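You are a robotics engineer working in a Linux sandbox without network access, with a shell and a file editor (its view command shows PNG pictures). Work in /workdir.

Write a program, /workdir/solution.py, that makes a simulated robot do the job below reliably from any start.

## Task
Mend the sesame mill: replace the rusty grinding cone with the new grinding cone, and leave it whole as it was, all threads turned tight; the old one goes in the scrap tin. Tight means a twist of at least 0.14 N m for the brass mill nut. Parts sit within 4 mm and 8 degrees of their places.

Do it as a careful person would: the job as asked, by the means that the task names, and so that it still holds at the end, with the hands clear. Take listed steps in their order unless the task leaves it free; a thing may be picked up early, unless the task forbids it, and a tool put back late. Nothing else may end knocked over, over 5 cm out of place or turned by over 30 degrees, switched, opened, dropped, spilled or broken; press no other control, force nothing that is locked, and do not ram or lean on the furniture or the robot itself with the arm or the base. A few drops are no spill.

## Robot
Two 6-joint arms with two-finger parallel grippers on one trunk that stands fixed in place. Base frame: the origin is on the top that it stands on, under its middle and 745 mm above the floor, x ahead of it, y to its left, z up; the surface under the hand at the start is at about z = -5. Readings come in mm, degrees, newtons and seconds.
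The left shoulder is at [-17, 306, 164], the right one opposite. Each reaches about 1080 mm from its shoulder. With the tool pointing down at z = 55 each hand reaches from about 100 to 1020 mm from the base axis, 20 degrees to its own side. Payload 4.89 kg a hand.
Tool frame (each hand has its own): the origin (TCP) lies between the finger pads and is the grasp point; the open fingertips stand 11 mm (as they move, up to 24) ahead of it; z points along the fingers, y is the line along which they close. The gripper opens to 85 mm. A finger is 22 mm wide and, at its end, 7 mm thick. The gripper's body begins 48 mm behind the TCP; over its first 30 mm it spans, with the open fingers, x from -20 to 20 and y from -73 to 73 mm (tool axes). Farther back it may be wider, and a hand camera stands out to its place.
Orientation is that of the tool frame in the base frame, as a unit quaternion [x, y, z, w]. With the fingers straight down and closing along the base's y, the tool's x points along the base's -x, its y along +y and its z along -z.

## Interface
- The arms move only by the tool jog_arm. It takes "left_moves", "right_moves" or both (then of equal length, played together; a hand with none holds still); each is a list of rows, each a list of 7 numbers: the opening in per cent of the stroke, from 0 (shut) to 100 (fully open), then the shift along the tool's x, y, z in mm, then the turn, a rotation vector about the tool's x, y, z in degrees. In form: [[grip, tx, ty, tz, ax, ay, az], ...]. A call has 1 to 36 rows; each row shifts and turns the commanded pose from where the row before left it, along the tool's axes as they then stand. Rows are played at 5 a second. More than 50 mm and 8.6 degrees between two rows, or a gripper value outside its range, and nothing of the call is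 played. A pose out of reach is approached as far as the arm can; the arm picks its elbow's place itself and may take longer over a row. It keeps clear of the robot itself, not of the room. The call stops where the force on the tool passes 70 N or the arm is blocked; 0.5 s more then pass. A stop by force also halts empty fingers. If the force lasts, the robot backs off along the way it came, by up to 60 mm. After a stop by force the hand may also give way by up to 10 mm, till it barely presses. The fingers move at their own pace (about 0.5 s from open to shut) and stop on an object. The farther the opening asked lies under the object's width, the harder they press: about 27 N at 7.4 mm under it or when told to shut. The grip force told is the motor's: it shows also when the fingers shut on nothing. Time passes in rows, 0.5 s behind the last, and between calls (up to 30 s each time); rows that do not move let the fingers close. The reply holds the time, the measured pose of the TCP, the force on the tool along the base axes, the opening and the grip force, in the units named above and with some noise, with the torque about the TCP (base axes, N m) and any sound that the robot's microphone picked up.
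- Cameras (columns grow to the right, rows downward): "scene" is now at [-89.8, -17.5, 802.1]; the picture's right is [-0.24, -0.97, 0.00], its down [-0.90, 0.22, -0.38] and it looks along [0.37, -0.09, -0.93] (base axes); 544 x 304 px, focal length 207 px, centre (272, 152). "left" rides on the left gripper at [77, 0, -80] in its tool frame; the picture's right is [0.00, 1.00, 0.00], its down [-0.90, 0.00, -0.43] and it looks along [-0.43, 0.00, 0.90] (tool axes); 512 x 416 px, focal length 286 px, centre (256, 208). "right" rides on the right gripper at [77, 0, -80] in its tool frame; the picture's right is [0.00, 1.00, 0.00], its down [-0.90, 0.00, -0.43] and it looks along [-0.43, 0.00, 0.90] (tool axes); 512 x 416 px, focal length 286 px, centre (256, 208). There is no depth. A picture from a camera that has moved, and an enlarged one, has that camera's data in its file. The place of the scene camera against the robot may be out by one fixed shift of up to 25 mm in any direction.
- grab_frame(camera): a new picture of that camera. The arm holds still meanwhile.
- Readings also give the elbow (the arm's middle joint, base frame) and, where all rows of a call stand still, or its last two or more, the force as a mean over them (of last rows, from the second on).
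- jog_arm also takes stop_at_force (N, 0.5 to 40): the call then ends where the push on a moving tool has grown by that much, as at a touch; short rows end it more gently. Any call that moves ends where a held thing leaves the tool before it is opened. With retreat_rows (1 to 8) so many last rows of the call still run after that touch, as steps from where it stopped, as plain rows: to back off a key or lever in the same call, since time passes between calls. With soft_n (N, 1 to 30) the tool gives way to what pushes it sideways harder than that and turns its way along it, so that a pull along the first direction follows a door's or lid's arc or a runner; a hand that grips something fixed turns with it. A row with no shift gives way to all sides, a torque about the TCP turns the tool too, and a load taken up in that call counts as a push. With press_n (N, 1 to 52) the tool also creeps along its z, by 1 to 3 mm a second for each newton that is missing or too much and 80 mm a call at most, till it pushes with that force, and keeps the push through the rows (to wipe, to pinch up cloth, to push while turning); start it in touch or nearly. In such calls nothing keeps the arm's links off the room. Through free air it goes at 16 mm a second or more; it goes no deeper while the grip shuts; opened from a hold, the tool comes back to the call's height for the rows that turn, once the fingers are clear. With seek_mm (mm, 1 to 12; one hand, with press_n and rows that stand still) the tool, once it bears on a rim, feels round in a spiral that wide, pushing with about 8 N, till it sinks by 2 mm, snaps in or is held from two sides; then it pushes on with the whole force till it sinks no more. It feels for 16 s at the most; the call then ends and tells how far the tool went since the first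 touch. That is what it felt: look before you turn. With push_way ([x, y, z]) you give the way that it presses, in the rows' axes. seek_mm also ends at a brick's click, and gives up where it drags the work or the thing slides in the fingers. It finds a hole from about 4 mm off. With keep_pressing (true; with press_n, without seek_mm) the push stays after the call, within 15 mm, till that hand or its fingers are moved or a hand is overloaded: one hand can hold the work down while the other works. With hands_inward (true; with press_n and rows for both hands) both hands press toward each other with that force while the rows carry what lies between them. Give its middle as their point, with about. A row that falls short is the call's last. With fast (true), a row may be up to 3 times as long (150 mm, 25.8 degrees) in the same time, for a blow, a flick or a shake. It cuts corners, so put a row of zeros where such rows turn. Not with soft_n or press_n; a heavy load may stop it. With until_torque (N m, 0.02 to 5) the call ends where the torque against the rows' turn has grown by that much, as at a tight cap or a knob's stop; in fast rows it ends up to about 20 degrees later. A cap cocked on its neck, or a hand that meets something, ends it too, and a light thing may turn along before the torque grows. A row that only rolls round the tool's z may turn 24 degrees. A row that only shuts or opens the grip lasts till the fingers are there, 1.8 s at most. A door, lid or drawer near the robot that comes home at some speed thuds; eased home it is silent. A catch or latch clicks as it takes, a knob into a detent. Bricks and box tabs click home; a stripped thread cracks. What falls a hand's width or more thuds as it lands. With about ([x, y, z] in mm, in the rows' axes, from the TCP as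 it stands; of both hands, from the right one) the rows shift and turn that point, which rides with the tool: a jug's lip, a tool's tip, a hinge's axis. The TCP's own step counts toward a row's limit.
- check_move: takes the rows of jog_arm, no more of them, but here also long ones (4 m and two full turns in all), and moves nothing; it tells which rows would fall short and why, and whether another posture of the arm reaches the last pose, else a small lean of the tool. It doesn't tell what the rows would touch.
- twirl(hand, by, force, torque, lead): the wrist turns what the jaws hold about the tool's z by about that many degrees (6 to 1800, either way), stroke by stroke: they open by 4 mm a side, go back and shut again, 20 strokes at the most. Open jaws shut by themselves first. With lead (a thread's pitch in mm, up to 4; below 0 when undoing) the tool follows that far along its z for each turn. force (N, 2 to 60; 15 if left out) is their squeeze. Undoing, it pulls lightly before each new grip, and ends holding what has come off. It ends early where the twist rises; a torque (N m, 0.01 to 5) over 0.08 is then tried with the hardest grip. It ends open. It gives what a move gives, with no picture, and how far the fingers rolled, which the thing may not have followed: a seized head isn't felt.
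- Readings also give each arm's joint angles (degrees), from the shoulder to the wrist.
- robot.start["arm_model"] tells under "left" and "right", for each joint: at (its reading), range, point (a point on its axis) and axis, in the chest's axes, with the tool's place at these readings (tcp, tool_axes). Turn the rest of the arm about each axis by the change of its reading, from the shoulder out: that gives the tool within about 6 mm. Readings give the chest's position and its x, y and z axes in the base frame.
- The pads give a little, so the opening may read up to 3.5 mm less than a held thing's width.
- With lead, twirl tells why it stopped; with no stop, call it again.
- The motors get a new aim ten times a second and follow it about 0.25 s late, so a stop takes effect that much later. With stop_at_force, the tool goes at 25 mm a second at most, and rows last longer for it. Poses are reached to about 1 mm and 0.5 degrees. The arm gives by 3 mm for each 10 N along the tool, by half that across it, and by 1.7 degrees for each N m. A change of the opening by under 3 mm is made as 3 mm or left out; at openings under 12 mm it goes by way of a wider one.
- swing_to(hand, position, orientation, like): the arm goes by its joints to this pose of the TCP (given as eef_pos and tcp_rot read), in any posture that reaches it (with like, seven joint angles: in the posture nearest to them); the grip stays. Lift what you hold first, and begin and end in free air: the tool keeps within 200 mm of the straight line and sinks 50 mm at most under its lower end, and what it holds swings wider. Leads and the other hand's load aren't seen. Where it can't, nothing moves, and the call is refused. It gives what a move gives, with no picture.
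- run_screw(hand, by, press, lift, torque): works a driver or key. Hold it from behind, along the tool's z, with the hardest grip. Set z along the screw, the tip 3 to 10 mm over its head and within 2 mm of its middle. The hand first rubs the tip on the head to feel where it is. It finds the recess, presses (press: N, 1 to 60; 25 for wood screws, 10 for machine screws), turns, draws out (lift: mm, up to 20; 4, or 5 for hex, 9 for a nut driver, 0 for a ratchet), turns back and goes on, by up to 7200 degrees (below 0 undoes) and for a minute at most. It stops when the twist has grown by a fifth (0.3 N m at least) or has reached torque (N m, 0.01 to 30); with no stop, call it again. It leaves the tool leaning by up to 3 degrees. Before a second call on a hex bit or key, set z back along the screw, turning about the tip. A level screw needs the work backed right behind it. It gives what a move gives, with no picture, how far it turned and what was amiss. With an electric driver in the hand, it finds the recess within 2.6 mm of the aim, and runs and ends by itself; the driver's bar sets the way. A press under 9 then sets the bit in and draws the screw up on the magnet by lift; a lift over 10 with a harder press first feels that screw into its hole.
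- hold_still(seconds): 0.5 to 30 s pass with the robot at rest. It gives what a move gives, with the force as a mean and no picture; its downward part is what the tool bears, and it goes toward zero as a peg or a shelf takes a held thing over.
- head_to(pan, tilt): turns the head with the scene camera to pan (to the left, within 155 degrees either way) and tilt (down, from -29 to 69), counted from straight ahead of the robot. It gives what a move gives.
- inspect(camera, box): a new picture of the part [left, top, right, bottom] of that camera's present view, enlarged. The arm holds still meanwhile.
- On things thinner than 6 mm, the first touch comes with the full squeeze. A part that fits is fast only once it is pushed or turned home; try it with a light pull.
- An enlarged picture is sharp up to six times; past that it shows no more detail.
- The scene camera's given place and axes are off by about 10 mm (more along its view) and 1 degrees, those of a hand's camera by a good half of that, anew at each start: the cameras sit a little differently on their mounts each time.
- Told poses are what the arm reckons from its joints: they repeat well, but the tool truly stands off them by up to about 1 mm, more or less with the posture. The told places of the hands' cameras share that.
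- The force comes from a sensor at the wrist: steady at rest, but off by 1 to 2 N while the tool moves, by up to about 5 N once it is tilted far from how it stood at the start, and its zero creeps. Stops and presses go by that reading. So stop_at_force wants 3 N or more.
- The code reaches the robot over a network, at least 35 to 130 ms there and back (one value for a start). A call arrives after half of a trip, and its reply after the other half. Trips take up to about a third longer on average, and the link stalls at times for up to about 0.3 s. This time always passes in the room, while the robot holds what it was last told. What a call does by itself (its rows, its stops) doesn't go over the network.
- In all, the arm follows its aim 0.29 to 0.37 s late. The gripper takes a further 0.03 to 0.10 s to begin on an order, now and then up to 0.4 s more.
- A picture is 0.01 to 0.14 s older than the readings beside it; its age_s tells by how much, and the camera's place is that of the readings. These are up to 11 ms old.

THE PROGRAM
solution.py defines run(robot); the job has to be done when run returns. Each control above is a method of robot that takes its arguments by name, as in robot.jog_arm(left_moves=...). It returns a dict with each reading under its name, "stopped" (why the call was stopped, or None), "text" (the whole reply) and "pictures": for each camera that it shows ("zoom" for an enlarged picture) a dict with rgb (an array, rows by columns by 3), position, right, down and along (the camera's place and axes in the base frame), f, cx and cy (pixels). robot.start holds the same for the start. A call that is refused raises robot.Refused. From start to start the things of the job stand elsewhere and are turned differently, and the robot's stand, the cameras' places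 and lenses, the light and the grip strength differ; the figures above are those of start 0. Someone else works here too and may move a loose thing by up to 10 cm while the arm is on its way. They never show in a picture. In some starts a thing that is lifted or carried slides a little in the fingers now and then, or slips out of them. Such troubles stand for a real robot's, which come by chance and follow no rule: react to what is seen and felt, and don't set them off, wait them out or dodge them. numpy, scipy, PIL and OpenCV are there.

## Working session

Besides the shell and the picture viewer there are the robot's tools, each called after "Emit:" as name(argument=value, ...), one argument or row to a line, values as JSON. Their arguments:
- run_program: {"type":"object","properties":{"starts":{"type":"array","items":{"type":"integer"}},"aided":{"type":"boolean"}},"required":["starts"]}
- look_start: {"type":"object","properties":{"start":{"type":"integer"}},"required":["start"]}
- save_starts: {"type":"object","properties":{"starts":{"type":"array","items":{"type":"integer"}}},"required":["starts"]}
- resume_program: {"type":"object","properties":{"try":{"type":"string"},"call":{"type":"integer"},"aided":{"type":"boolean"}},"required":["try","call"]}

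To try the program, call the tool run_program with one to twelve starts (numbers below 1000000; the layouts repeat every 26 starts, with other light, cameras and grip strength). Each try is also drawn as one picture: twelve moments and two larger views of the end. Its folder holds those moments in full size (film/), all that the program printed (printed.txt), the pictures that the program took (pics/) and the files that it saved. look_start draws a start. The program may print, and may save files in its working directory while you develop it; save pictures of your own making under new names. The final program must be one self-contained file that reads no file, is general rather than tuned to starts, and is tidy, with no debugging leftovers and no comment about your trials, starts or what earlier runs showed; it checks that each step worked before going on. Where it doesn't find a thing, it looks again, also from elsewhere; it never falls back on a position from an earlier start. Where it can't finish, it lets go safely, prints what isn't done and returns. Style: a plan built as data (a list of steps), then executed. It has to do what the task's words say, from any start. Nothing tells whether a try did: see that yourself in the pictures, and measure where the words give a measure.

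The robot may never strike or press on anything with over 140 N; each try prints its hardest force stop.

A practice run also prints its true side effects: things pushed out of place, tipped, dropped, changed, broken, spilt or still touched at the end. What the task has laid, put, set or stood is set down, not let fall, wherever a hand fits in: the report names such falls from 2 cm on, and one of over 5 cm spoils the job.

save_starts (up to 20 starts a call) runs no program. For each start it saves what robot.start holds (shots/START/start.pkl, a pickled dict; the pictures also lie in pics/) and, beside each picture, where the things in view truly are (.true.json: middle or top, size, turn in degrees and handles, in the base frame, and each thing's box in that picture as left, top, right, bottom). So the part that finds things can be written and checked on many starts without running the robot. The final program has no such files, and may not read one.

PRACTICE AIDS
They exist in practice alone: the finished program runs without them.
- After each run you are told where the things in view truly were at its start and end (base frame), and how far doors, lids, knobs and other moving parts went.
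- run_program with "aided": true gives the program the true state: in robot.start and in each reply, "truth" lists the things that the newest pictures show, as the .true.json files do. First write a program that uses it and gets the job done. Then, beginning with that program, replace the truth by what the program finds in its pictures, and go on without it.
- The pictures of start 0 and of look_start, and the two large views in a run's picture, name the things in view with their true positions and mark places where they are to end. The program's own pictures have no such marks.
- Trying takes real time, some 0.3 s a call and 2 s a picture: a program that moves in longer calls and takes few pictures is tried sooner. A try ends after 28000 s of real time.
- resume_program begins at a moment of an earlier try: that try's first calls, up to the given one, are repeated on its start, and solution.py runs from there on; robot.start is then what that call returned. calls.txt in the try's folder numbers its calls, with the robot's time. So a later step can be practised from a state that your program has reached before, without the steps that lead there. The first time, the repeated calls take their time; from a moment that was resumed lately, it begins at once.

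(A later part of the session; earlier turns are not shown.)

```bash
cd /workdir; cat src/d_arm.py src/e_world.py src/f_move.py
```

```text
from c_view import *

# ---------------------------------------------------------------- the robot

UPPER_ARM, FOREARM, WRIST_ASIDE, WRIST_AHEAD, HAND_LENGTH = 425.0, 392.0, 134.0, 100.0, 242.0
ROLL_LIMIT = 165.0
STROKE = 85.0
UP = np.array([0.0, 0.0, 1.0])
MAST = Shape(screens=[lathe((56, -10), (56, 90), sides=12), block((-120, 62), (-32, 32), (60, 130)),
                      np.vstack([ring(24, 120, 8, x=-15), ring(26, 740, 8, x=-140)])])


class Setback(Exception):
    """Something did not go as meant; the step may be tried again."""


class Cramped(Setback):
    """The arm at work lacks room; the other one may have more."""


class Link:
    """The robot's controls and its newest readings."""

    def __init__(self, robot):
        self.robot, self.readings = robot, dict(robot.start)

    def call(self, control, **arguments):
        try:
            reply = getattr(self.robot, control)(**arguments)
        except self.robot.Refused as refusal:
            raise Setback(f'{control} was refused: {refusal}') from refusal
        self.readings.update(reply)
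        return reply


def fingertip(opening):
    return np.sqrt(57.5 ** 2 - (opening / 2 - 5.5) ** 2) - 32.5


def finger_shape(opening):
    half, tip = opening / 2, fingertip(opening)
    return Shape(screens=[block((-x, x), (side * half, side * y), zs) for side in (1, -1) for x, y, zs in (
        (12, half + 8, (tip - 40, tip)), (12, half + 20, (tip - 40, tip - 4)), (18, 75, (-70, tip - 30)))])


def hand_balls(opening):
    """Rows of (x, y, z, radius) in the tool frame that fill fingers, gripper, camera and last wrist link."""
    half, tip = opening / 2, fingertip(opening)
    finger = [(x, half + 3.5, z, 4.5) for x in (-7.5, 7.5) for z in (tip - 4, tip - 12)]
    finger += [(x, half + 6, tip - 22, 7.5) for x in (-4, 4)]
    finger += [(0, half + 17, tip - 53, 17), (0, half / 2 + 36, -52, 20)]
    body = [(0, 0, -75, 30), (0, 0, -110, 42), (0, 0, -150, 44), (0, 0, -195, 46), (0, 0, -250, 52),
            (82, 0, -92, 35), (48, 0, -125, 26)]
    return np.array(finger + [(x, -y, z, radius) for x, y, z, radius in finger] + body)


def between(start, end, share):
    pose = start @ turn(*share * rotvec(inv(start) @ end))
    pose[:3, 3] += share * (end - start)[:3, 3]
    return pose


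def divided(start, end, length, angle):
    count = int(max(apart(start, end) / length, norm(rotvec(inv(start) @ end)) / angle)) + 1
    return [between(start, end, (k + 1) / count) for k in range(count)]


class Arm:
    """One arm. A stance is the TCP's x, y, z and the wrist's pitch, lean and roll; snags are stances where it stuck."""

    def __init__(self, link, name):
        self.link, self.name, self.side = link, name, 1 if name == 'right' else -1
        self.shoulder = np.add(link.readings['chest position'], link.readings['arm_model'][name]['point'][0])
        self.camera = Camera(name, link.readings['pictures'][name], lambda: self.pose)
        self.aim, self.opening, self.snags = self.pose, min(self.width, STROKE), []

    def reading(self, name):
        return np.array(self.link.readings[f'{self.name}_{name}'], float)

    @property
    def width(self):
        return float(self.reading('grip_width'))

    @property
    def pose(self):
        pose = shift(*self.reading('eef_pos'))
        pose[:3, :3] = Rotation.from_quat(self.reading('tcp_rot')).as_matrix()
        return pose

    def plane(self, points, aside):
        """Forward and inward axes of the arm when the points lie that far beside its plane."""
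        x, y = np.moveaxis(points[..., :2] - self.shoulder[:2], -1, 0)
        heading = np.arctan2(y, x) - self.side * np.arcsin(np.clip(aside / np.hypot(x, y), -1, 1))
        forward = np.stack([np.cos(heading), np.sin(heading), 0 * heading], -1)
        return forward, self.side * np.cross(UP, forward)

    def stance(self, pose):
        x, y, z, place = pose[:3].T
        forward, inward = self.plane(place - HAND_LENGTH * z, WRIST_ASIDE)
        pitch = np.arctan2(-z @ forward, -z[2])
        ahead = np.cos(pitch) * forward - np.sin(pitch) * UP
        return np.r_[place, np.degrees([pitch, np.arcsin(z @ inward), np.arctan2(ahead @ y, -ahead @ x)])]

    def postures(self, stances):
        """For each stance: the tool's pose, balls that fill the links, and the degrees left to any joint's end."""
        place, (pitch, lean, roll) = stances[:, :3], np.radians(stances[:, 3:].T[..., None])
        forward, inward = self.plane(place, WRIST_ASIDE + HAND_LENGTH * np.sin(lean[:, 0]))
        ahead = np.cos(pitch) * forward - np.sin(pitch) * UP
        z = np.sin(lean) * inward - np.cos(lean) * (np.sin(pitch) * forward + np.cos(pitch) * UP)
        x = -np.cos(roll) * ahead - np.sin(roll) * np.cross(z, ahead)
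        tools = np.tile(np.eye(4), (len(stances), 1, 1))
        tools[:, :3] = np.stack([x, np.cross(z, x), z, place], -1)
        wrist = place - HAND_LENGTH * z - WRIST_AHEAD * ahead - WRIST_ASIDE * inward - self.shoulder
        span = np.maximum(norm(wrist), 1.0)
        bend = np.arccos(np.clip((span ** 2 - UPPER_ARM ** 2 - FOREARM ** 2) / (2 * UPPER_ARM * FOREARM), -1, 1))
        raised = (np.arctan2((wrist * forward).sum(1), wrist[:, 2])
                  - np.arctan2(FOREARM * np.sin(bend), UPPER_ARM + FOREARM * np.cos(bend)))
        elbow = UPPER_ARM * (np.sin(raised)[:, None] * forward + np.cos(raised)[:, None] * UP)
        links = [(0 * elbow - 110 * UP, 76), (0 * elbow, 68), (80 * inward, 61), (150 * inward, 61)]
        links += [(194 * inward + x * forward + y * UP, 20) for x, y, _ in ring(41, 0, 8) if y < 1]
        links += [(share * elbow + 138 * inward, 58) for share in (0.17, 0.33, 0.5, 0.67, 0.83)]
        links += [(elbow + aside * inward, 68) for aside in (152, 80, 7)]
        links += [(elbow + share * (wrist - elbow) + 7 * inward, 50) for share in (0.2, 0.36, 0.52, 0.68, 0.84)]
        links += [(wrist + aside * inward + out * ahead, 50) for aside, out in ((-5, 0), (65, 0), (134, -12), (134, 50))]
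        balls = np.stack([np.c_[self.shoulder + centres, np.full(len(stances), radius)] for centres, radius in links], 1)
        raised, bend, pitch, lean, roll = np.degrees([raised, bend, pitch[:, 0], lean[:, 0], roll[:, 0]])
        slack = np.min([raised + 90, 160 - bend, bend - 10, raised + bend - pitch + 60, 70 - abs(lean),
                        ROLL_LIMIT - abs(roll), 180 - 100 * abs((wrist * inward).sum(1))], axis=0)
        return tools, balls, slack

    def jog(self, poses, turning=8.5, **options):
        """Goes through the poses, each in one row if a row can be that long; tells whether an asked-for stop came."""
        poses = [pose for start, end in zip([self.aim, *poses], poses) for pose in divided(start, end, 49, turning)]
        for first in range(0, len(poses), 36):
            way = [self.aim, *poses[first:first + 36]]
            steps = [inv(before) @ after for before, after in zip(way, way[1:])]
            rows = [np.r_[100 * self.opening / STROKE, step[:3, 3], rotvec(step)].round(4).tolist() for step in steps]
            stopped = self.link.call('jog_arm', **{f'{self.name}_moves': rows}, **options)['stopped']
            self.reckon(way[0], way[-1], stopped or 'press_n' in options)
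            if stopped and 'asked' not in stopped and 'seek_mm' not in options:
                if 'left the tool' not in stopped:
                    self.snags.append(self.stance(self.pose))
                raise Setback(stopped)
            if stopped:
                return True
        return False

    def reckon(self, start, end, astray):
        """Rows count from the commanded pose, which is not told: blends the pose asked for with the one measured."""
        measured = self.pose
        self.aim = between(end, measured, 1.0 if norm(rotvec(inv(end) @ measured)) > 1.5 else 0.15)
        trust = 1.0 if astray or apart(end, measured) > 3 else 0.25 + min(apart(start, end) / 600, 0.5)
        self.aim[:3, 3] = between(end, measured, trust)[:3, 3]

    def glide(self, goal, speed=120.0, rest=0, **options):
        """Goes straight to a pose at so many mm a second, then stands still for some rows."""
        return self.jog(divided(self.aim, goal, speed / 5, 6) + [goal] * rest, **options)

    def settle(self, goal, tolerance=0.3):
        for _ in range(6):
            self.glide(goal)
            if norm((self.pose - goal)[:2, 3]) < tolerance:
                return

    def roll(self, angle, pace=22.0, lead=0.0, **options):
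        """Turns about the tool's axis by pace degrees a row, advancing by lead for each full turn."""
        count = int(abs(angle) / pace) + 1
        turned = np.linspace(0, angle, count + 1)[1:]
        return self.jog([self.aim @ shift(z=lead * part / 360) @ turn(z=part) for part in turned], 23, **options)

    def grip(self, opening):
        self.opening = float(np.clip(opening, 0, STROKE))
        self.jog([self.aim] * 2)

    def feel(self):
        """The force and the torque on the tool at rest, along the base axes."""
        self.jog([self.aim] * 3)
        return self.reading('force'), self.reading('moment')
from d_arm import *

# ---------------------------------------------------------------- what is where

CELL = 5.0
GRID = np.stack(np.meshgrid(np.arange(-300, 800, CELL), np.arange(-850, 850, CELL), indexing='ij'), -1)


def signed_distance(mask):
    return CELL * (ndimage.distance_transform_edt(~mask) - ndimage.distance_transform_edt(mask))


def look_up(layer, points):
    cells = np.clip(np.rint((points[..., :2] - GRID[0, 0]) / CELL), 0, np.array(layer.shape) - 1).astype(int)
    return layer[cells[..., 0], cells[..., 1]]


def beyond(bounds, points):
    return (points[..., :2] @ bounds[:, :2].T + bounds[:, 2]).max(-1)


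class Ground:
    """The table: its level, where it is bare, and how far each place is from large things that are not table.

    outline bounds the table as far as it was seen, and walls the room as far as it is known to be free.
    """

    def __init__(self):
        self.level, self.outline, self.walls = -5.0, np.zeros((1, 3)), np.array([[0, 0, -500]])
        self.bare, self.room = np.zeros(GRID.shape[:2], bool), np.full(GRID.shape[:2], 500.0)

    @property
    def points(self):
        return np.dstack([GRID, np.full(GRID.shape[:2], self.level)])

    def seen(self, view, margin):
        return view.unscreened(self.points.reshape(-1, 3), margin).reshape(self.bare.shape)

    def coloured(self, view):
        return sample(view.hues['table'], view.pixels(self.points)) > 0.3

    def chart(self, view, things, feet, free):
        """Takes for the table the even areas that reach in between the things and the feet; free are points in the room."""
        shade = cv2.GaussianBlur(np.log(sample(view.smooth, view.pixels(self.points)) + 8), (0, 0), 0.8)
        even = np.hypot(*np.gradient(shade, axis=(0, 1))).max(-1) < 0.025
        areas, _ = ndimage.label(ndimage.binary_erosion(even & self.coloured(view) & self.seen(view, -10)))
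        standing = np.vstack([feet, *(apply(thing.pose, thing.kind.bulk.corners) for thing in things)])
        amid = beyond(ConvexHull(standing[:, :2]).equations, GRID) < 0
        self.bare = ndimage.binary_dilation(np.isin(areas, 1 + np.flatnonzero(np.bincount(areas[amid])[1:] > 15)))
        known = self.bare | amid
        self.outline = ConvexHull(GRID[known]).equations
        self.walls = ConvexHull(np.vstack([GRID[known], free[:, :2]])).equations
        nearest = ndimage.distance_transform_edt(~(known | self.seen(view, 25)), return_indices=True)[1]
        self.room = signed_distance(signed_distance(~known[tuple(nearest)]) < -70) - 55

    def update(self, view):
        self.bare &= ~ndimage.binary_opening(self.seen(view, 15) & ~self.coloured(view))

    def shun(self, point):
        self.bare &= norm(GRID - point[:2]) > 70

    def slide(self, offset):
        self.bare, self.room = (ndimage.shift(layer, offset[:2] / CELL, order=0, mode='nearest')
                                for layer in (self.bare, self.room))
        for bounds in (self.outline, self.walls):
            bounds[:, 2] -= bounds[:, :2] @ offset[:2]

    def likelihood(self, spots):
        """How likely a thing is to be met at these spots: most within the table's outline."""
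        within = ((spots[..., :2] > GRID[0, 0]) & (spots[..., :2] < GRID[-1, -1])).all(-1)
        return within * (0.25 + 0.75 * ramp(beyond(self.outline, spots), 40, -20))

    def distance(self, points):
        height = points[..., 2] - self.level
        return np.maximum(look_up(self.room, points) + 0.3 * height, height - 280)


class Thing:
    """A thing of the job and its pose in the base frame, or None while it is not known; balks are grasps that failed."""

    def __init__(self, name, kind):
        self.name, self.kind, self.pose, self.last_pose, self.balks = name, kind, None, None, []

    def lose(self):
        if self.pose is not None:
            self.pose, self.last_pose = None, self.pose

    @property
    def middle(self):
        return apply(self.pose, self.kind.shape.middle)

    def distance(self, points):
        return self.kind.distance(apply(inv(self.pose), points))


class Bench:
    """All that is known of the robot and the things; arm is the one at work, and held is the part in its hand."""

    def __init__(self, robot):
        self.link = Link(robot)
        self.arm, self.idle = Arm(self.link, 'right'), Arm(self.link, 'left')
        self.head, self.head_offset = Camera('scene', robot.start['pictures']['scene']), np.zeros(3)
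        self.ground = Ground()
        self.things = {name: Thing(name, kind) for name, kind in KINDS.items()}
        self.mill, self.tin, self.leaflet, self.nut, self.crank, self.rusty_cone, self.new_cone = self.things.values()
        self.parts = self.nut, self.crank, self.rusty_cone, self.new_cone
        self.held, self.hold = None, np.eye(4)

    def standing(self, but=()):
        return [thing for thing in self.things.values() if thing.pose is not None and thing not in (*but, self.held)]

    def obstacles(self, arm, but=()):
        """What an arm has to go round: the things, and that much of the other arm as cannot make way."""
        other = self.idle if arm is self.arm else self.arm
        return [*self.standing(but), Balls(*(np.r_[other.shoulder + height * UP, 90] for height in (0, 130, 260)))]

    def seat(self, part):
        return self.mill.pose @ shift(z=part.kind.seat)

    def on_spindle(self, pose):
        local = inv(self.mill.pose) @ pose
        return norm(local[:2, 3]) < 8 and 70 < local[2, 3] < SPINDLE_TOP and tilt_of(pose) < 10

    def on_mill(self, pose):
        """Tells whether a part is up on the mill, be it on the spindle or anyhow in the hopper."""
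        local = inv(self.mill.pose) @ pose
        return norm(local[:2, 3]) < 100 and 70 < local[2, 3] < SPINDLE_TOP + 15

    def in_tin(self, point):
        return self.tin.pose is not None and bool((abs(apply(inv(self.tin.pose), point)[:2]) < (70, 55)).all())

    def floor(self, point):
        """The level on which a part would rest there."""
        on_board = (abs(apply(inv(self.mill.pose), point)[:2]) < MILL.shape.size[:2] / 2).all()
        return self.ground.level + (TIN_FLOOR if self.in_tin(point) else BOARD_TOP * on_board)

    def note(self, thing, pose):
        """Takes down a thing's new pose, and tells whether there is one; what sits on or in the thing goes along."""
        if pose is None:
            return False
        if thing in (self.mill, self.tin) and thing.pose is not None:
            if abs(wrap(yaw_of(pose) - yaw_of(thing.pose))) > 90:
                pose = pose @ turn(z=180)
            for part in self.standing(but=[thing]):
                if self.on_mill(part.pose) if thing is self.mill else self.in_tin(part.middle):
                    part.pose = pose @ inv(thing.pose) @ part.pose
        thing.pose = pose
        return True

    def balls(self, arm, stances, load=True):
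        """For each stance, rows of (x, y, z, radius) that fill the links and the hand, and the joints' slack."""
        tools, links, slack = arm.postures(stances)
        holding = arm is self.arm and self.held
        hand = hand_balls(arm.width if holding else arm.opening)
        if holding and load:
            points = self.held.kind.shape.points
            points = apply(self.hold, points[::len(points) // 50])
            hand = np.vstack([hand, np.c_[points, np.full(len(points), 4.0)]])
        centres = np.einsum('nij,kj->nki', tools[:, :3, :3], hand[:, :3]) + tools[:, None, :3, 3]
        return links, np.dstack([centres, np.broadcast_to(hand[:, 3], centres.shape[:2])]), slack

    def body(self, arm):
        return Balls(*self.balls(arm, arm.stance(arm.pose)[None])[:2])

    def screens(self, camera, sought):
        mounted = sought in self.parts and sought.pose is not None and self.on_mill(sought.pose)
        screens = [(SPINDLE if mounted and thing is self.mill else thing.kind.bulk, thing.pose)
                   for thing in self.standing(but=[sought])]
        for arm in (self.arm, self.idle):
            if camera is arm.camera:
                links = arm.postures(arm.stance(arm.pose)[None])[1]
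                screens += [(Balls(links), np.eye(4)), (finger_shape(arm.width), arm.pose)]
            else:
                screens.append((self.body(arm), np.eye(4)))
        if self.held not in (None, sought):
            screens.append((self.held.kind.bulk, self.arm.pose @ self.hold))
        return screens + [(MAST, np.eye(4))]

    def picture(self, camera, sought=None, box=None):
        if box is None:
            picture = self.link.call('grab_frame', camera=camera.name)['pictures'][camera.name]
        else:
            picture = self.link.call('inspect', camera=camera.name, box=np.rint(box).astype(int).tolist())['pictures']['zoom']
        if camera is self.head:
            camera.mount = told_pose(picture)
            self.correct_head(0)
        return View(picture, camera, self.screens(camera, sought))

    def correct_head(self, offset):
        self.head_offset += offset
        self.head.error = inv(self.head.mount) @ shift(*self.head_offset) @ self.head.mount

    def turn_head(self, pan, tilt):
        self.link.call('head_to', pan=float(pan), tilt=float(tilt))
        self.picture(self.head)

    def close_up(self, camera, thing, poses, margin):
        points = np.vstack([apply(pose, thing.kind.shape.corners) for pose in poses])
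        return self.picture(camera, thing, camera.box(points, margin))
from e_world import *

# ---------------------------------------------------------------- moving clear of everything


def least_gap(obstacle, balls):
    return (obstacle.distance(balls[..., :3]) - balls[..., 3]).min(-1)


def crowding(bench, arm, stances, obstacles, load=True):
    """For each stance, the least gap to an obstacle or a joint's end, and a cost.

    The cost grows as any gap shrinks, where the arm enters room that is not known to be free, and near snags.
    """
    links, hand, slack = bench.balls(arm, stances, load)
    moving, trunk = np.concatenate([links[:, 2:], hand], 1), links[:, None, :14]
    gaps = [least_gap(MAST, moving) - 10, *(least_gap(obstacle, moving) for obstacle in obstacles)]
    gaps.append((moving[..., 2] - moving[..., 3]).min(1) - bench.ground.level)
    gaps.append((norm(hand[:, :, None, :3] - trunk[..., :3]) - hand[:, :, None, 3] - trunk[..., 3]).min((1, 2)))
    gaps = np.array([*gaps, 2 * slack])
    costs = np.exp(-np.maximum(gaps, -50) / 12).sum(0) + 3 * ramp(gaps[0], 14, 4)
    costs += 3 * ramp(least_gap(bench.ground, np.concatenate([links[:, -8:], hand], 1)), 30, -60)
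    outside = (beyond(bench.ground.walls, moving) + moving[..., 3]).max(1)
    costs += 3 * np.maximum(outside / 35 + 1, 0) ** 2 + 30 * ramp(outside, -8, 15)
    for snag in arm.snags:
        costs += 19 * ramp(norm(links - arm.postures(snag[None])[1])[:, -8:].mean(1), 120, 30)
    return gaps.min(0), costs


def rate(bench, arm, poses, but=(), start=None):
    """For each pose, the cost of having the hand there and of turning it so; infinite where it has no room."""
    stances = np.array([arm.stance(pose) for pose in poses])
    gaps, costs = crowding(bench, arm, stances, bench.obstacles(arm, but), load=False)
    turning = abs(stances - arm.stance(arm.aim if start is None else start))[:, 3:].sum(1)
    return np.where((gaps > -3) & (costs < 36), costs + 6 * ramp(gaps, 1.5, -3) + turning / 600, np.inf)


def cheapest(options, costs, purpose):
    if min(costs, default=np.inf) == np.inf:
        raise Cramped(f'the hand has no room to {purpose}')
    return options[int(np.argmin(costs))]


def stepped(corners, fineness=1):
    """The stances, one a row, along straight legs between corners, with a halt at each."""
    legs = [corners[0][None]]
    for start, end in zip(corners, corners[1:]):
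        rows = int(np.ceil(max(norm((end - start)[:3]) / 42, abs(end - start)[3:].sum() / 8 + norm((end - start)[:2]) / 60)))
        if rows:
            legs += [np.linspace(start, end, rows * fineness + 1)[1:], np.tile(end, (fineness, 1))]
    return np.vstack(legs)


def ways(arm, start, end):
    yield [start, end]
    outward = ((start + end) / 2)[:2] - arm.shoulder[:2]
    for height in (130, 200, 270, 340, 410, 480):
        if height > min(start[2], end[2]):
            up, over = (np.r_[stance[:2], max(stance[2], height), stance[3:]] for stance in (start, end))
            yield [start, up, over, end]
            for place in (arm.shoulder[:2] + 450 * outward / norm(outward), arm.shoulder[:2] + (300, 300 * arm.side)):
                yield [start, up, np.r_[place, height, start[3:]], np.r_[place, height, end[3:]], over, end]


def best_way(bench, arm, candidates, obstacles):
    """The cheapest list of corners along which nothing is touched, with its cost; loads are kept low."""
    best = np.inf, None
    for corners in candidates:
        stances = stepped(corners, 3)
        if 0.05 * len(stances) < best[0]:
            gaps, costs = crowding(bench, arm, stances, obstacles)
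            ends = min(gaps[0], gaps[-1], 8)
            cost = (costs + 0.05 + bool(bench.held) * stances[:, 2] / 3000).sum() + 10 * max(ends - gaps.min(), 0)
            if gaps.min() > min(ends, 0) - 4 and cost < best[0]:
                best = cost, corners
    return best


def follow(arm, corners):
    if corners is None:
        raise Cramped(f'the {arm.name} arm has no clear way')
    poses = list(arm.postures(stepped(corners))[0])
    arm.jog(poses[1:] or poses)
    if apart(arm.pose, poses[-1]) > 5:
        arm.snags.append(corners[-1])
        raise Setback(f'the {arm.name} hand fell short of its goal')


def make_way(bench, swept):
    """Moves the idle arm off the room that the working arm needs, and as far as may be from over the mill."""
    idle = bench.idle
    start = idle.stance(idle.aim)
    over_mill = Balls(*(np.r_[bench.mill.pose[:2, 3], height, 120] for height in (290, 400, 510)))

    def room(stance, needed=swept):
        return least_gap(needed, np.concatenate(bench.balls(idle, stance[None])[:2], 1))[0]

    def hindrance(stance):
        return 300 * np.exp(-room(stance) / 30) + 100 * np.exp(-max(room(stance, over_mill), 0) / 40)

    if room(start) > 60:
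        return
    options = [(hindrance(start) - 10, [start])]
    for heading, (reach, height) in product(range(-70, 71, 10), ((220, 450), (220, 580), (380, 580), (170, 710))):
        place = idle.shoulder + apply(turn(z=idle.side * heading), (reach, idle.side * WRIST_ASIDE, 0))
        end = np.r_[place[:2], height, 0, 0, start[5]]
        if room(end) > room(start):
            corners = [start, np.r_[start[:2], max(start[2], 400), start[3:]], end]
            cost, _ = best_way(bench, idle, [corners], [*bench.standing(), bench.body(bench.arm)])
            options.append((cost / 3 + hindrance(end), corners))
    corners = min(options, key=lambda option: option[0])[1]
    if room(corners[-1]) < 5:
        raise Cramped(f'the {idle.name} arm cannot get out of the way')
    if len(corners) > 1:
        follow(idle, corners)


def travel(bench, pose, then=()):
    """Brings the working hand to a pose; then lists poses that it will go on to, which also need room."""
    arm = bench.arm
    _, corners = best_way(bench, arm, ways(arm, arm.stance(arm.aim), arm.stance(pose)), bench.obstacles(arm))
    if corners is not None:
        stances = np.vstack([stepped(corners), *map(arm.stance, then)])
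        make_way(bench, Balls(*bench.balls(arm, stances)[:2]))
    follow(arm, corners)


def facing(arm, point, distance, wrist):
    """The tool's pose that has the point that far ahead of it, with this pitch, lean and roll."""
    return arm.postures(np.r_[point, wrist][None])[0][0] @ shift(z=-distance)


def all_round(arm, point):
    return [facing(arm, point, 0, (0, 0, roll)) for roll in range(-150, 151, 30)]


def hover(bench, point):
    """Brings the hand high over a point, or near there, turned as suits the arm; tells whether there was room."""
    over = np.r_[point[:2], 300.0 + 80 * bool(bench.held)]
    for spots in ([over], over + ring(110, 0, 8)):
        poses = [pose for spot in spots for pose in all_round(bench.arm, spot)]
        costs = rate(bench, bench.arm, poses)
        if min(costs) < 5:
            travel(bench, poses[int(np.argmin(costs))])
            return True
    return False
```

```bash
cd /workdir; cat src/g_look.py
```

```text
from f_move import *

# ---------------------------------------------------------------- finding and measuring

SEEN, SURELY_SEEN = 0.42, 0.5
ELBOW_ROOM = 345.0
EASY_REACH = 480.0
SIDES = range(0, 360, 30)
LOOKOUTS = [(190, (0, 0, 0)), (150, (22, 0, 30)), (150, (-6, 22, -30)), *((125, (0, 0, roll)) for roll in (-135, -45, 45, 135))]


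def leeway(bench, camera, thing, pose):
    """How far a thing may be off a supposed pose: along x, y and z, and turned about them."""
    if thing not in bench.parts and not camera.calibrated:
        return 10, 10, 20, 0.003, 0.003, 10
    if bench.on_spindle(pose):
        return 5, 5, 3, *[1 if thing is bench.crank else 0.02] * 2, 10
    if bench.on_mill(pose):
        return 10, 10, 10, 10, 10, 10
    if tilt_of(pose) > 10:
        return 10, 10, 0.5, 3, 3, 10
    return 10, 10, 0.003, 0.003, 0.003, 10


def measure(bench, camera, thing, poses, radius):
    """Takes a close-up and fits the thing within radius mm of any of the poses: the pose or None, and its agreement."""
    view = bench.close_up(camera, thing, poses, radius + 3)
    fits = []
    for tilt in {round(tilt_of(pose) / 20) for pose in poses}:
        alike = [pose for pose in poses if round(tilt_of(pose) / 20) == tilt]
        spread = leeway(bench, camera, thing, alike[0])
        if spread[2] > 10:
            alike = [shift(*share * (view.eye - pose[:3, 3])) @ pose for pose in alike for share in (0, -0.03, 0.03)]
        fits.append(match(view, thing.kind.shape, alike, radius, spread))
    pose, score = max(fits, key=lambda fit: fit[1])
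    if thing in (bench.tin, bench.leaflet):
        pose = shift(*view.on_plane(view.pixels(pose[:3, 3]), bench.ground.level)) @ turn(z=yaw_of(pose))
    return pose if score > SEEN else None, score


def resting_poses(bench, camera, thing, place):
    level = bench.floor(place) if thing in bench.parts else bench.ground.level
    return thing.kind.resting(camera.pose[:3, 3], place, level, 7.5)


def spot(bench, camera, thing):
    """Looks all over a camera's view for a thing: its pose, or None."""
    shape, boxes = thing.kind.shape, [None]
    if camera is bench.head and thing in bench.parts:
        boxes = [np.r_[left, top, left + 0.4, top + 0.4] * np.tile(camera.size, 2)
                 for left, top in product((0.14, 0.46), (0.13, 0.45))]
    found = [sighting for box in boxes for sighting in
             sightings(bench.picture(camera, thing, box), thing.kind, bench.ground.level, bench.ground.likelihood)]
    places, fits = [], [(None, 0.0)]
    for pose, score in sorted(found, key=lambda sighting: -sighting[1]):
        place = apply(pose, shape.middle)
        if score > 0.08 and len(places) < 4 and fits[-1][1] < 0.6 and all(norm(place - other) > 30 for other in places):
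            places.append(place)
            fits.append(measure(bench, camera, thing, resting_poses(bench, camera, thing, place), max(35, 8 * shape.grain)))
    pose, score = max(fits, key=lambda fit: fit[1])
    return pose if score > SURELY_SEEN or not camera.calibrated else None


def look_round(bench, thing):
    """Looks for a thing with the head as it stands, then turned to either side; tells whether it was found."""
    if bench.note(thing, spot(bench, bench.head, thing)):
        return True
    pan, tilt = bench.link.readings['head pan, tilt']
    for side in (-80, 80):
        bench.turn_head(side, tilt)
        if bench.note(thing, spot(bench, bench.head, thing)):
            break
    bench.turn_head(pan, tilt)
    return thing.pose is not None


def discover(bench, thing):
    """Finds a thing while the arms stay where they are; gives the camera that sees it."""
    if look_round(bench, thing):
        return bench.head
    for arm, roll in product((bench.arm, bench.idle), (0, -120, 120)):
        if arm.aim[2, 3] > 300:
            arm.roll(roll - arm.stance(arm.aim)[5])
            if bench.note(thing, spot(bench, arm.camera, thing)):
                return arm.camera
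    raise Setback(f'the {thing.name} is nowhere to be seen')


def places_to_look(bench, thing):
    """Where a thing was last, where the head camera takes it to be, and then all over the table."""
    last = next(pose for pose in (thing.pose, thing.last_pose, bench.tin.pose) if pose is not None)[:3, 3]
    yield last
    grid = bench.ground.points[20::40, 10::40].reshape(-1, 3)
    for count, point in enumerate(sorted(grid[bench.ground.likelihood(grid) == 1], key=lambda point: norm(point - last))):
        pose = None if count % 3 else spot(bench, bench.head, thing)
        if pose is not None:
            yield pose[:3, 3]
        yield point


def fell_on_mill(bench, part):
    """Looks whether a part that was lost near the mill has slid down the spindle, hangs on it or lies in the hopper."""
    mill = bench.mill.pose
    if part.last_pose is None or max(norm((pose - mill)[:2, 3]) for pose in (part.last_pose, bench.arm.pose)) > 200:
        return False
    seat, kind = bench.seat(part), part.kind
    rise = min(kind.entry, 15)
    guesses = [([seat @ shift(z=z) @ turn(z=yaw) for z in (0, rise) for yaw in range(0, kind.rests[0][1], 6)], 4),
               (kind.tumbled(apply(seat, (0, 0, rise + 10)), (0, 0, 8), 40), 12),
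               (kind.tumbled(apply(mill, (0, 0, 120 + kind.shape.size.max() / 4)), kind.shape.middle, 160), 45)]
    part.pose = seat
    pose, score = max((measure(bench, bench.arm.camera, part, *guess) for guess in guesses), key=lambda fit: fit[1])
    part.pose = pose if score > SURELY_SEEN else None
    return part.pose is not None


def find(bench, thing):
    """Searches for a thing with the hand camera."""
    for point in places_to_look(bench, thing):
        if hover(bench, point) and (bench.note(thing, spot(bench, bench.arm.camera, thing)) or fell_on_mill(bench, thing)):
            return
    raise Setback(f'the {thing.name} is nowhere to be seen')


def confirm(bench, thing, radius=12):
    """Measures a thing anew with the hand camera; tells whether it is in view."""
    camera, pose = bench.arm.camera, thing.pose
    if thing not in bench.parts:
        poses = [pose @ turn(z=yaw) for yaw in (0, -5, 5)]
    elif bench.on_spindle(pose):
        if not confirm(bench, bench.mill):
            find(bench, bench.mill)
        upright = shift(*thing.pose[:3, 3]) @ turn(z=yaw_of(thing.pose))
        poses, radius = [upright @ turn(z=yaw) @ turn(y=SAG * (thing is bench.crank)) for yaw in thing.kind.yaws], 4
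    elif bench.on_mill(pose):
        poses = [pose]
    else:
        poses = [pose, *resting_poses(bench, camera, thing, thing.middle)]
    if bench.note(thing, measure(bench, camera, thing, poses, radius)[0]) or bench.note(thing, spot(bench, camera, thing)):
        return True
    if thing in bench.parts:
        thing.lose()
    return False


def orient_mill(bench, camera):
    """The board looks the same from either end: takes the end that the crank points to for its front."""
    mill, crank = bench.mill, bench.crank
    crank.pose = bench.seat(crank)
    pose, _ = measure(bench, camera, crank, [crank.pose @ turn(z=yaw) @ turn(y=SAG) for yaw in range(0, 360, 6)], 6)
    if pose is not None:
        if abs(yaw_of(inv(mill.pose) @ pose)) > 90:
            mill.pose = mill.pose @ turn(z=180)
        crank.pose = bench.seat(crank) @ turn(z=yaw_of(inv(mill.pose) @ pose))
    elif camera.calibrated:
        raise Setback('the crank is not seen on the mill')


def survey(bench):
    """Finds the things roughly, and the bare table between them."""
    camera = discover(bench, bench.mill)
    orient_mill(bench, camera)
    drop = (bench.ground.level - bench.mill.pose[2, 3]) * UP
    bench.note(bench.mill, shift(*drop) @ bench.mill.pose)
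    if camera is bench.head:
        bench.correct_head(drop)
    discover(bench, bench.tin)
    arms = bench.arm, bench.idle
    feet = np.vstack([ring(70, 0) + arm.shoulder for arm in arms])
    free = np.vstack([np.r_[ring(ELBOW_ROOM, 0) + arm.shoulder, ring(90, 0) + arm.pose[:3, 3]] for arm in arms])
    bench.ground.chart(bench.picture(bench.head), [bench.mill, bench.tin], feet, free)
    look_round(bench, bench.leaflet)
    bench.note(bench.new_cone, spot(bench, bench.head, bench.new_cone))


def fit_camera(views, sights, level_pose, whole):
    """The hand camera's error and the mill's pose that agree with every view; sights are the mill's poses as seen."""
    camera, shape = views[0].camera, MILL.shape

    def unpack(values):
        return (camera.error @ shift(*values[:3]) @ turn(*values[3:6]),
                shift(*values[6:9]) @ level_pose @ turn(z=values[9]))

    def misses(values):
        error, pose = unpack(values)
        return np.concatenate([(view.pixels(apply(pose, shape.points[::20]), view.told @ error)
                                - view.pixels(apply(sight, shape.points[::20]))).ravel() for view, sight in zip(views, sights)])

    def layout(values):
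        error, pose = unpack(rough + values)
        return [(view, view.told @ error, *item) for view in views
                for item in [(shape, pose)] + whole * [(NUT.shape, pose @ shift(z=NUT.seat))]]

    rough = least_squares(misses, np.zeros(10)).x
    return unpack(rough + fit_edges(layout, np.full(10, 3.0), (3, 3, 2, 1.5, 1, 0.7, 0.5, 0.5)))


def lookouts(bench, arm, side):
    rim = apply(bench.mill.pose, (0, 0, HOPPER_TOP))
    return [facing(arm, rim, distance, apply(turn(z=side), wrist)) for distance, wrist in LOOKOUTS]


def lookout_costs(bench, arm):
    return [rate(bench, arm, lookouts(bench, arm, side)).sum() for side in SIDES]


def calibrate(bench):
    """Looks at the mill from several sides to learn how the hand camera sits, and so where the mill truly stands."""
    arm, mill = bench.arm, bench.mill
    arm.opening = STROKE
    side = cheapest(SIDES, lookout_costs(bench, arm), 'look at the mill')
    views, sights = [], []
    for index in range(len(LOOKOUTS)):
        poses = lookouts(bench, arm, side)
        travel(bench, poses[index], poses)
        view = bench.close_up(arm.camera, mill, [mill.pose], 15 if index else 60)
        sight, score = match(view, MILL.shape, [mill.pose @ turn(z=yaw) for yaw in range(-12, 13, 4)],
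                             30 if index else 60, (10, 10, 10, 1, 1, 10))
        if score < SEEN:
            find(bench, mill)
            raise Setback('the mill is not where it was')
        views.append(view)
        sights.append(sight)
        bench.note(mill, shift(*sight[:3, 3]) @ turn(z=yaw_of(sight)))
    alone = sum(agreement(view, MILL.shape, sight) for view, sight in zip(views, sights))
    before = arm.camera.error
    arm.camera.error, pose = fit_camera(views, sights, mill.pose, whole=not bench.idle.camera.calibrated)
    if sum(agreement(view, MILL.shape, pose) for view in views) < 0.7 * alone:
        arm.camera.error = before
        raise Setback('the views of the mill do not agree')
    arm.camera.calibrated, bench.ground.level = True, pose[2, 3]
    bench.note(mill, pose)


def pick_arm(bench, cramped):
    """Puts the arm with most room to work; cramped lists an arm once for each time that it has lacked room."""
    things = [thing for thing in (bench.mill, bench.tin, bench.new_cone) if thing.pose is not None]
    sites = np.array([thing.middle + rise * UP for thing, rise in zip(things, (110, 80, 40))])

    def bother(arm):
        at_mill, *others = (rate(bench, arm, all_round(arm, site), bench.parts) for site in sites)
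        return (min(at_mill.max() + min(lookout_costs(bench, arm)) / 3, 20) + sum(min(*costs, 3) for costs in others)
                + abs(norm(sites - arm.shoulder) - EASY_REACH).sum() / 200 - 30 * arm.camera.calibrated + 100 * cramped.count(arm))

    if things and not bench.held:
        bench.arm, bench.idle = sorted((bench.arm, bench.idle), key=bother)
        if bench.idle.camera.calibrated and not bench.arm.camera.calibrated:
            calibrate(bench)


def take_bearings(bench):
    """Calibrates the working hand's camera, and corrects the head camera by it."""
    mill = bench.mill
    sight, _ = measure(bench, bench.head, mill, [mill.pose], 45)
    calibrate(bench)
    if sight is not None and apart(mill.pose, sight) < 60:
        offset = (mill.pose - sight)[:3, 3]
        bench.correct_head(offset)
        bench.ground.slide(offset)
        for thing in set(bench.standing()) - {mill, bench.crank}:
            thing.pose = thing.kind.laid(thing.pose, thing.middle + offset, bench.ground.level)
    orient_mill(bench, bench.arm.camera)
    for part in (bench.nut, bench.rusty_cone):
        part.pose = bench.seat(part)
```

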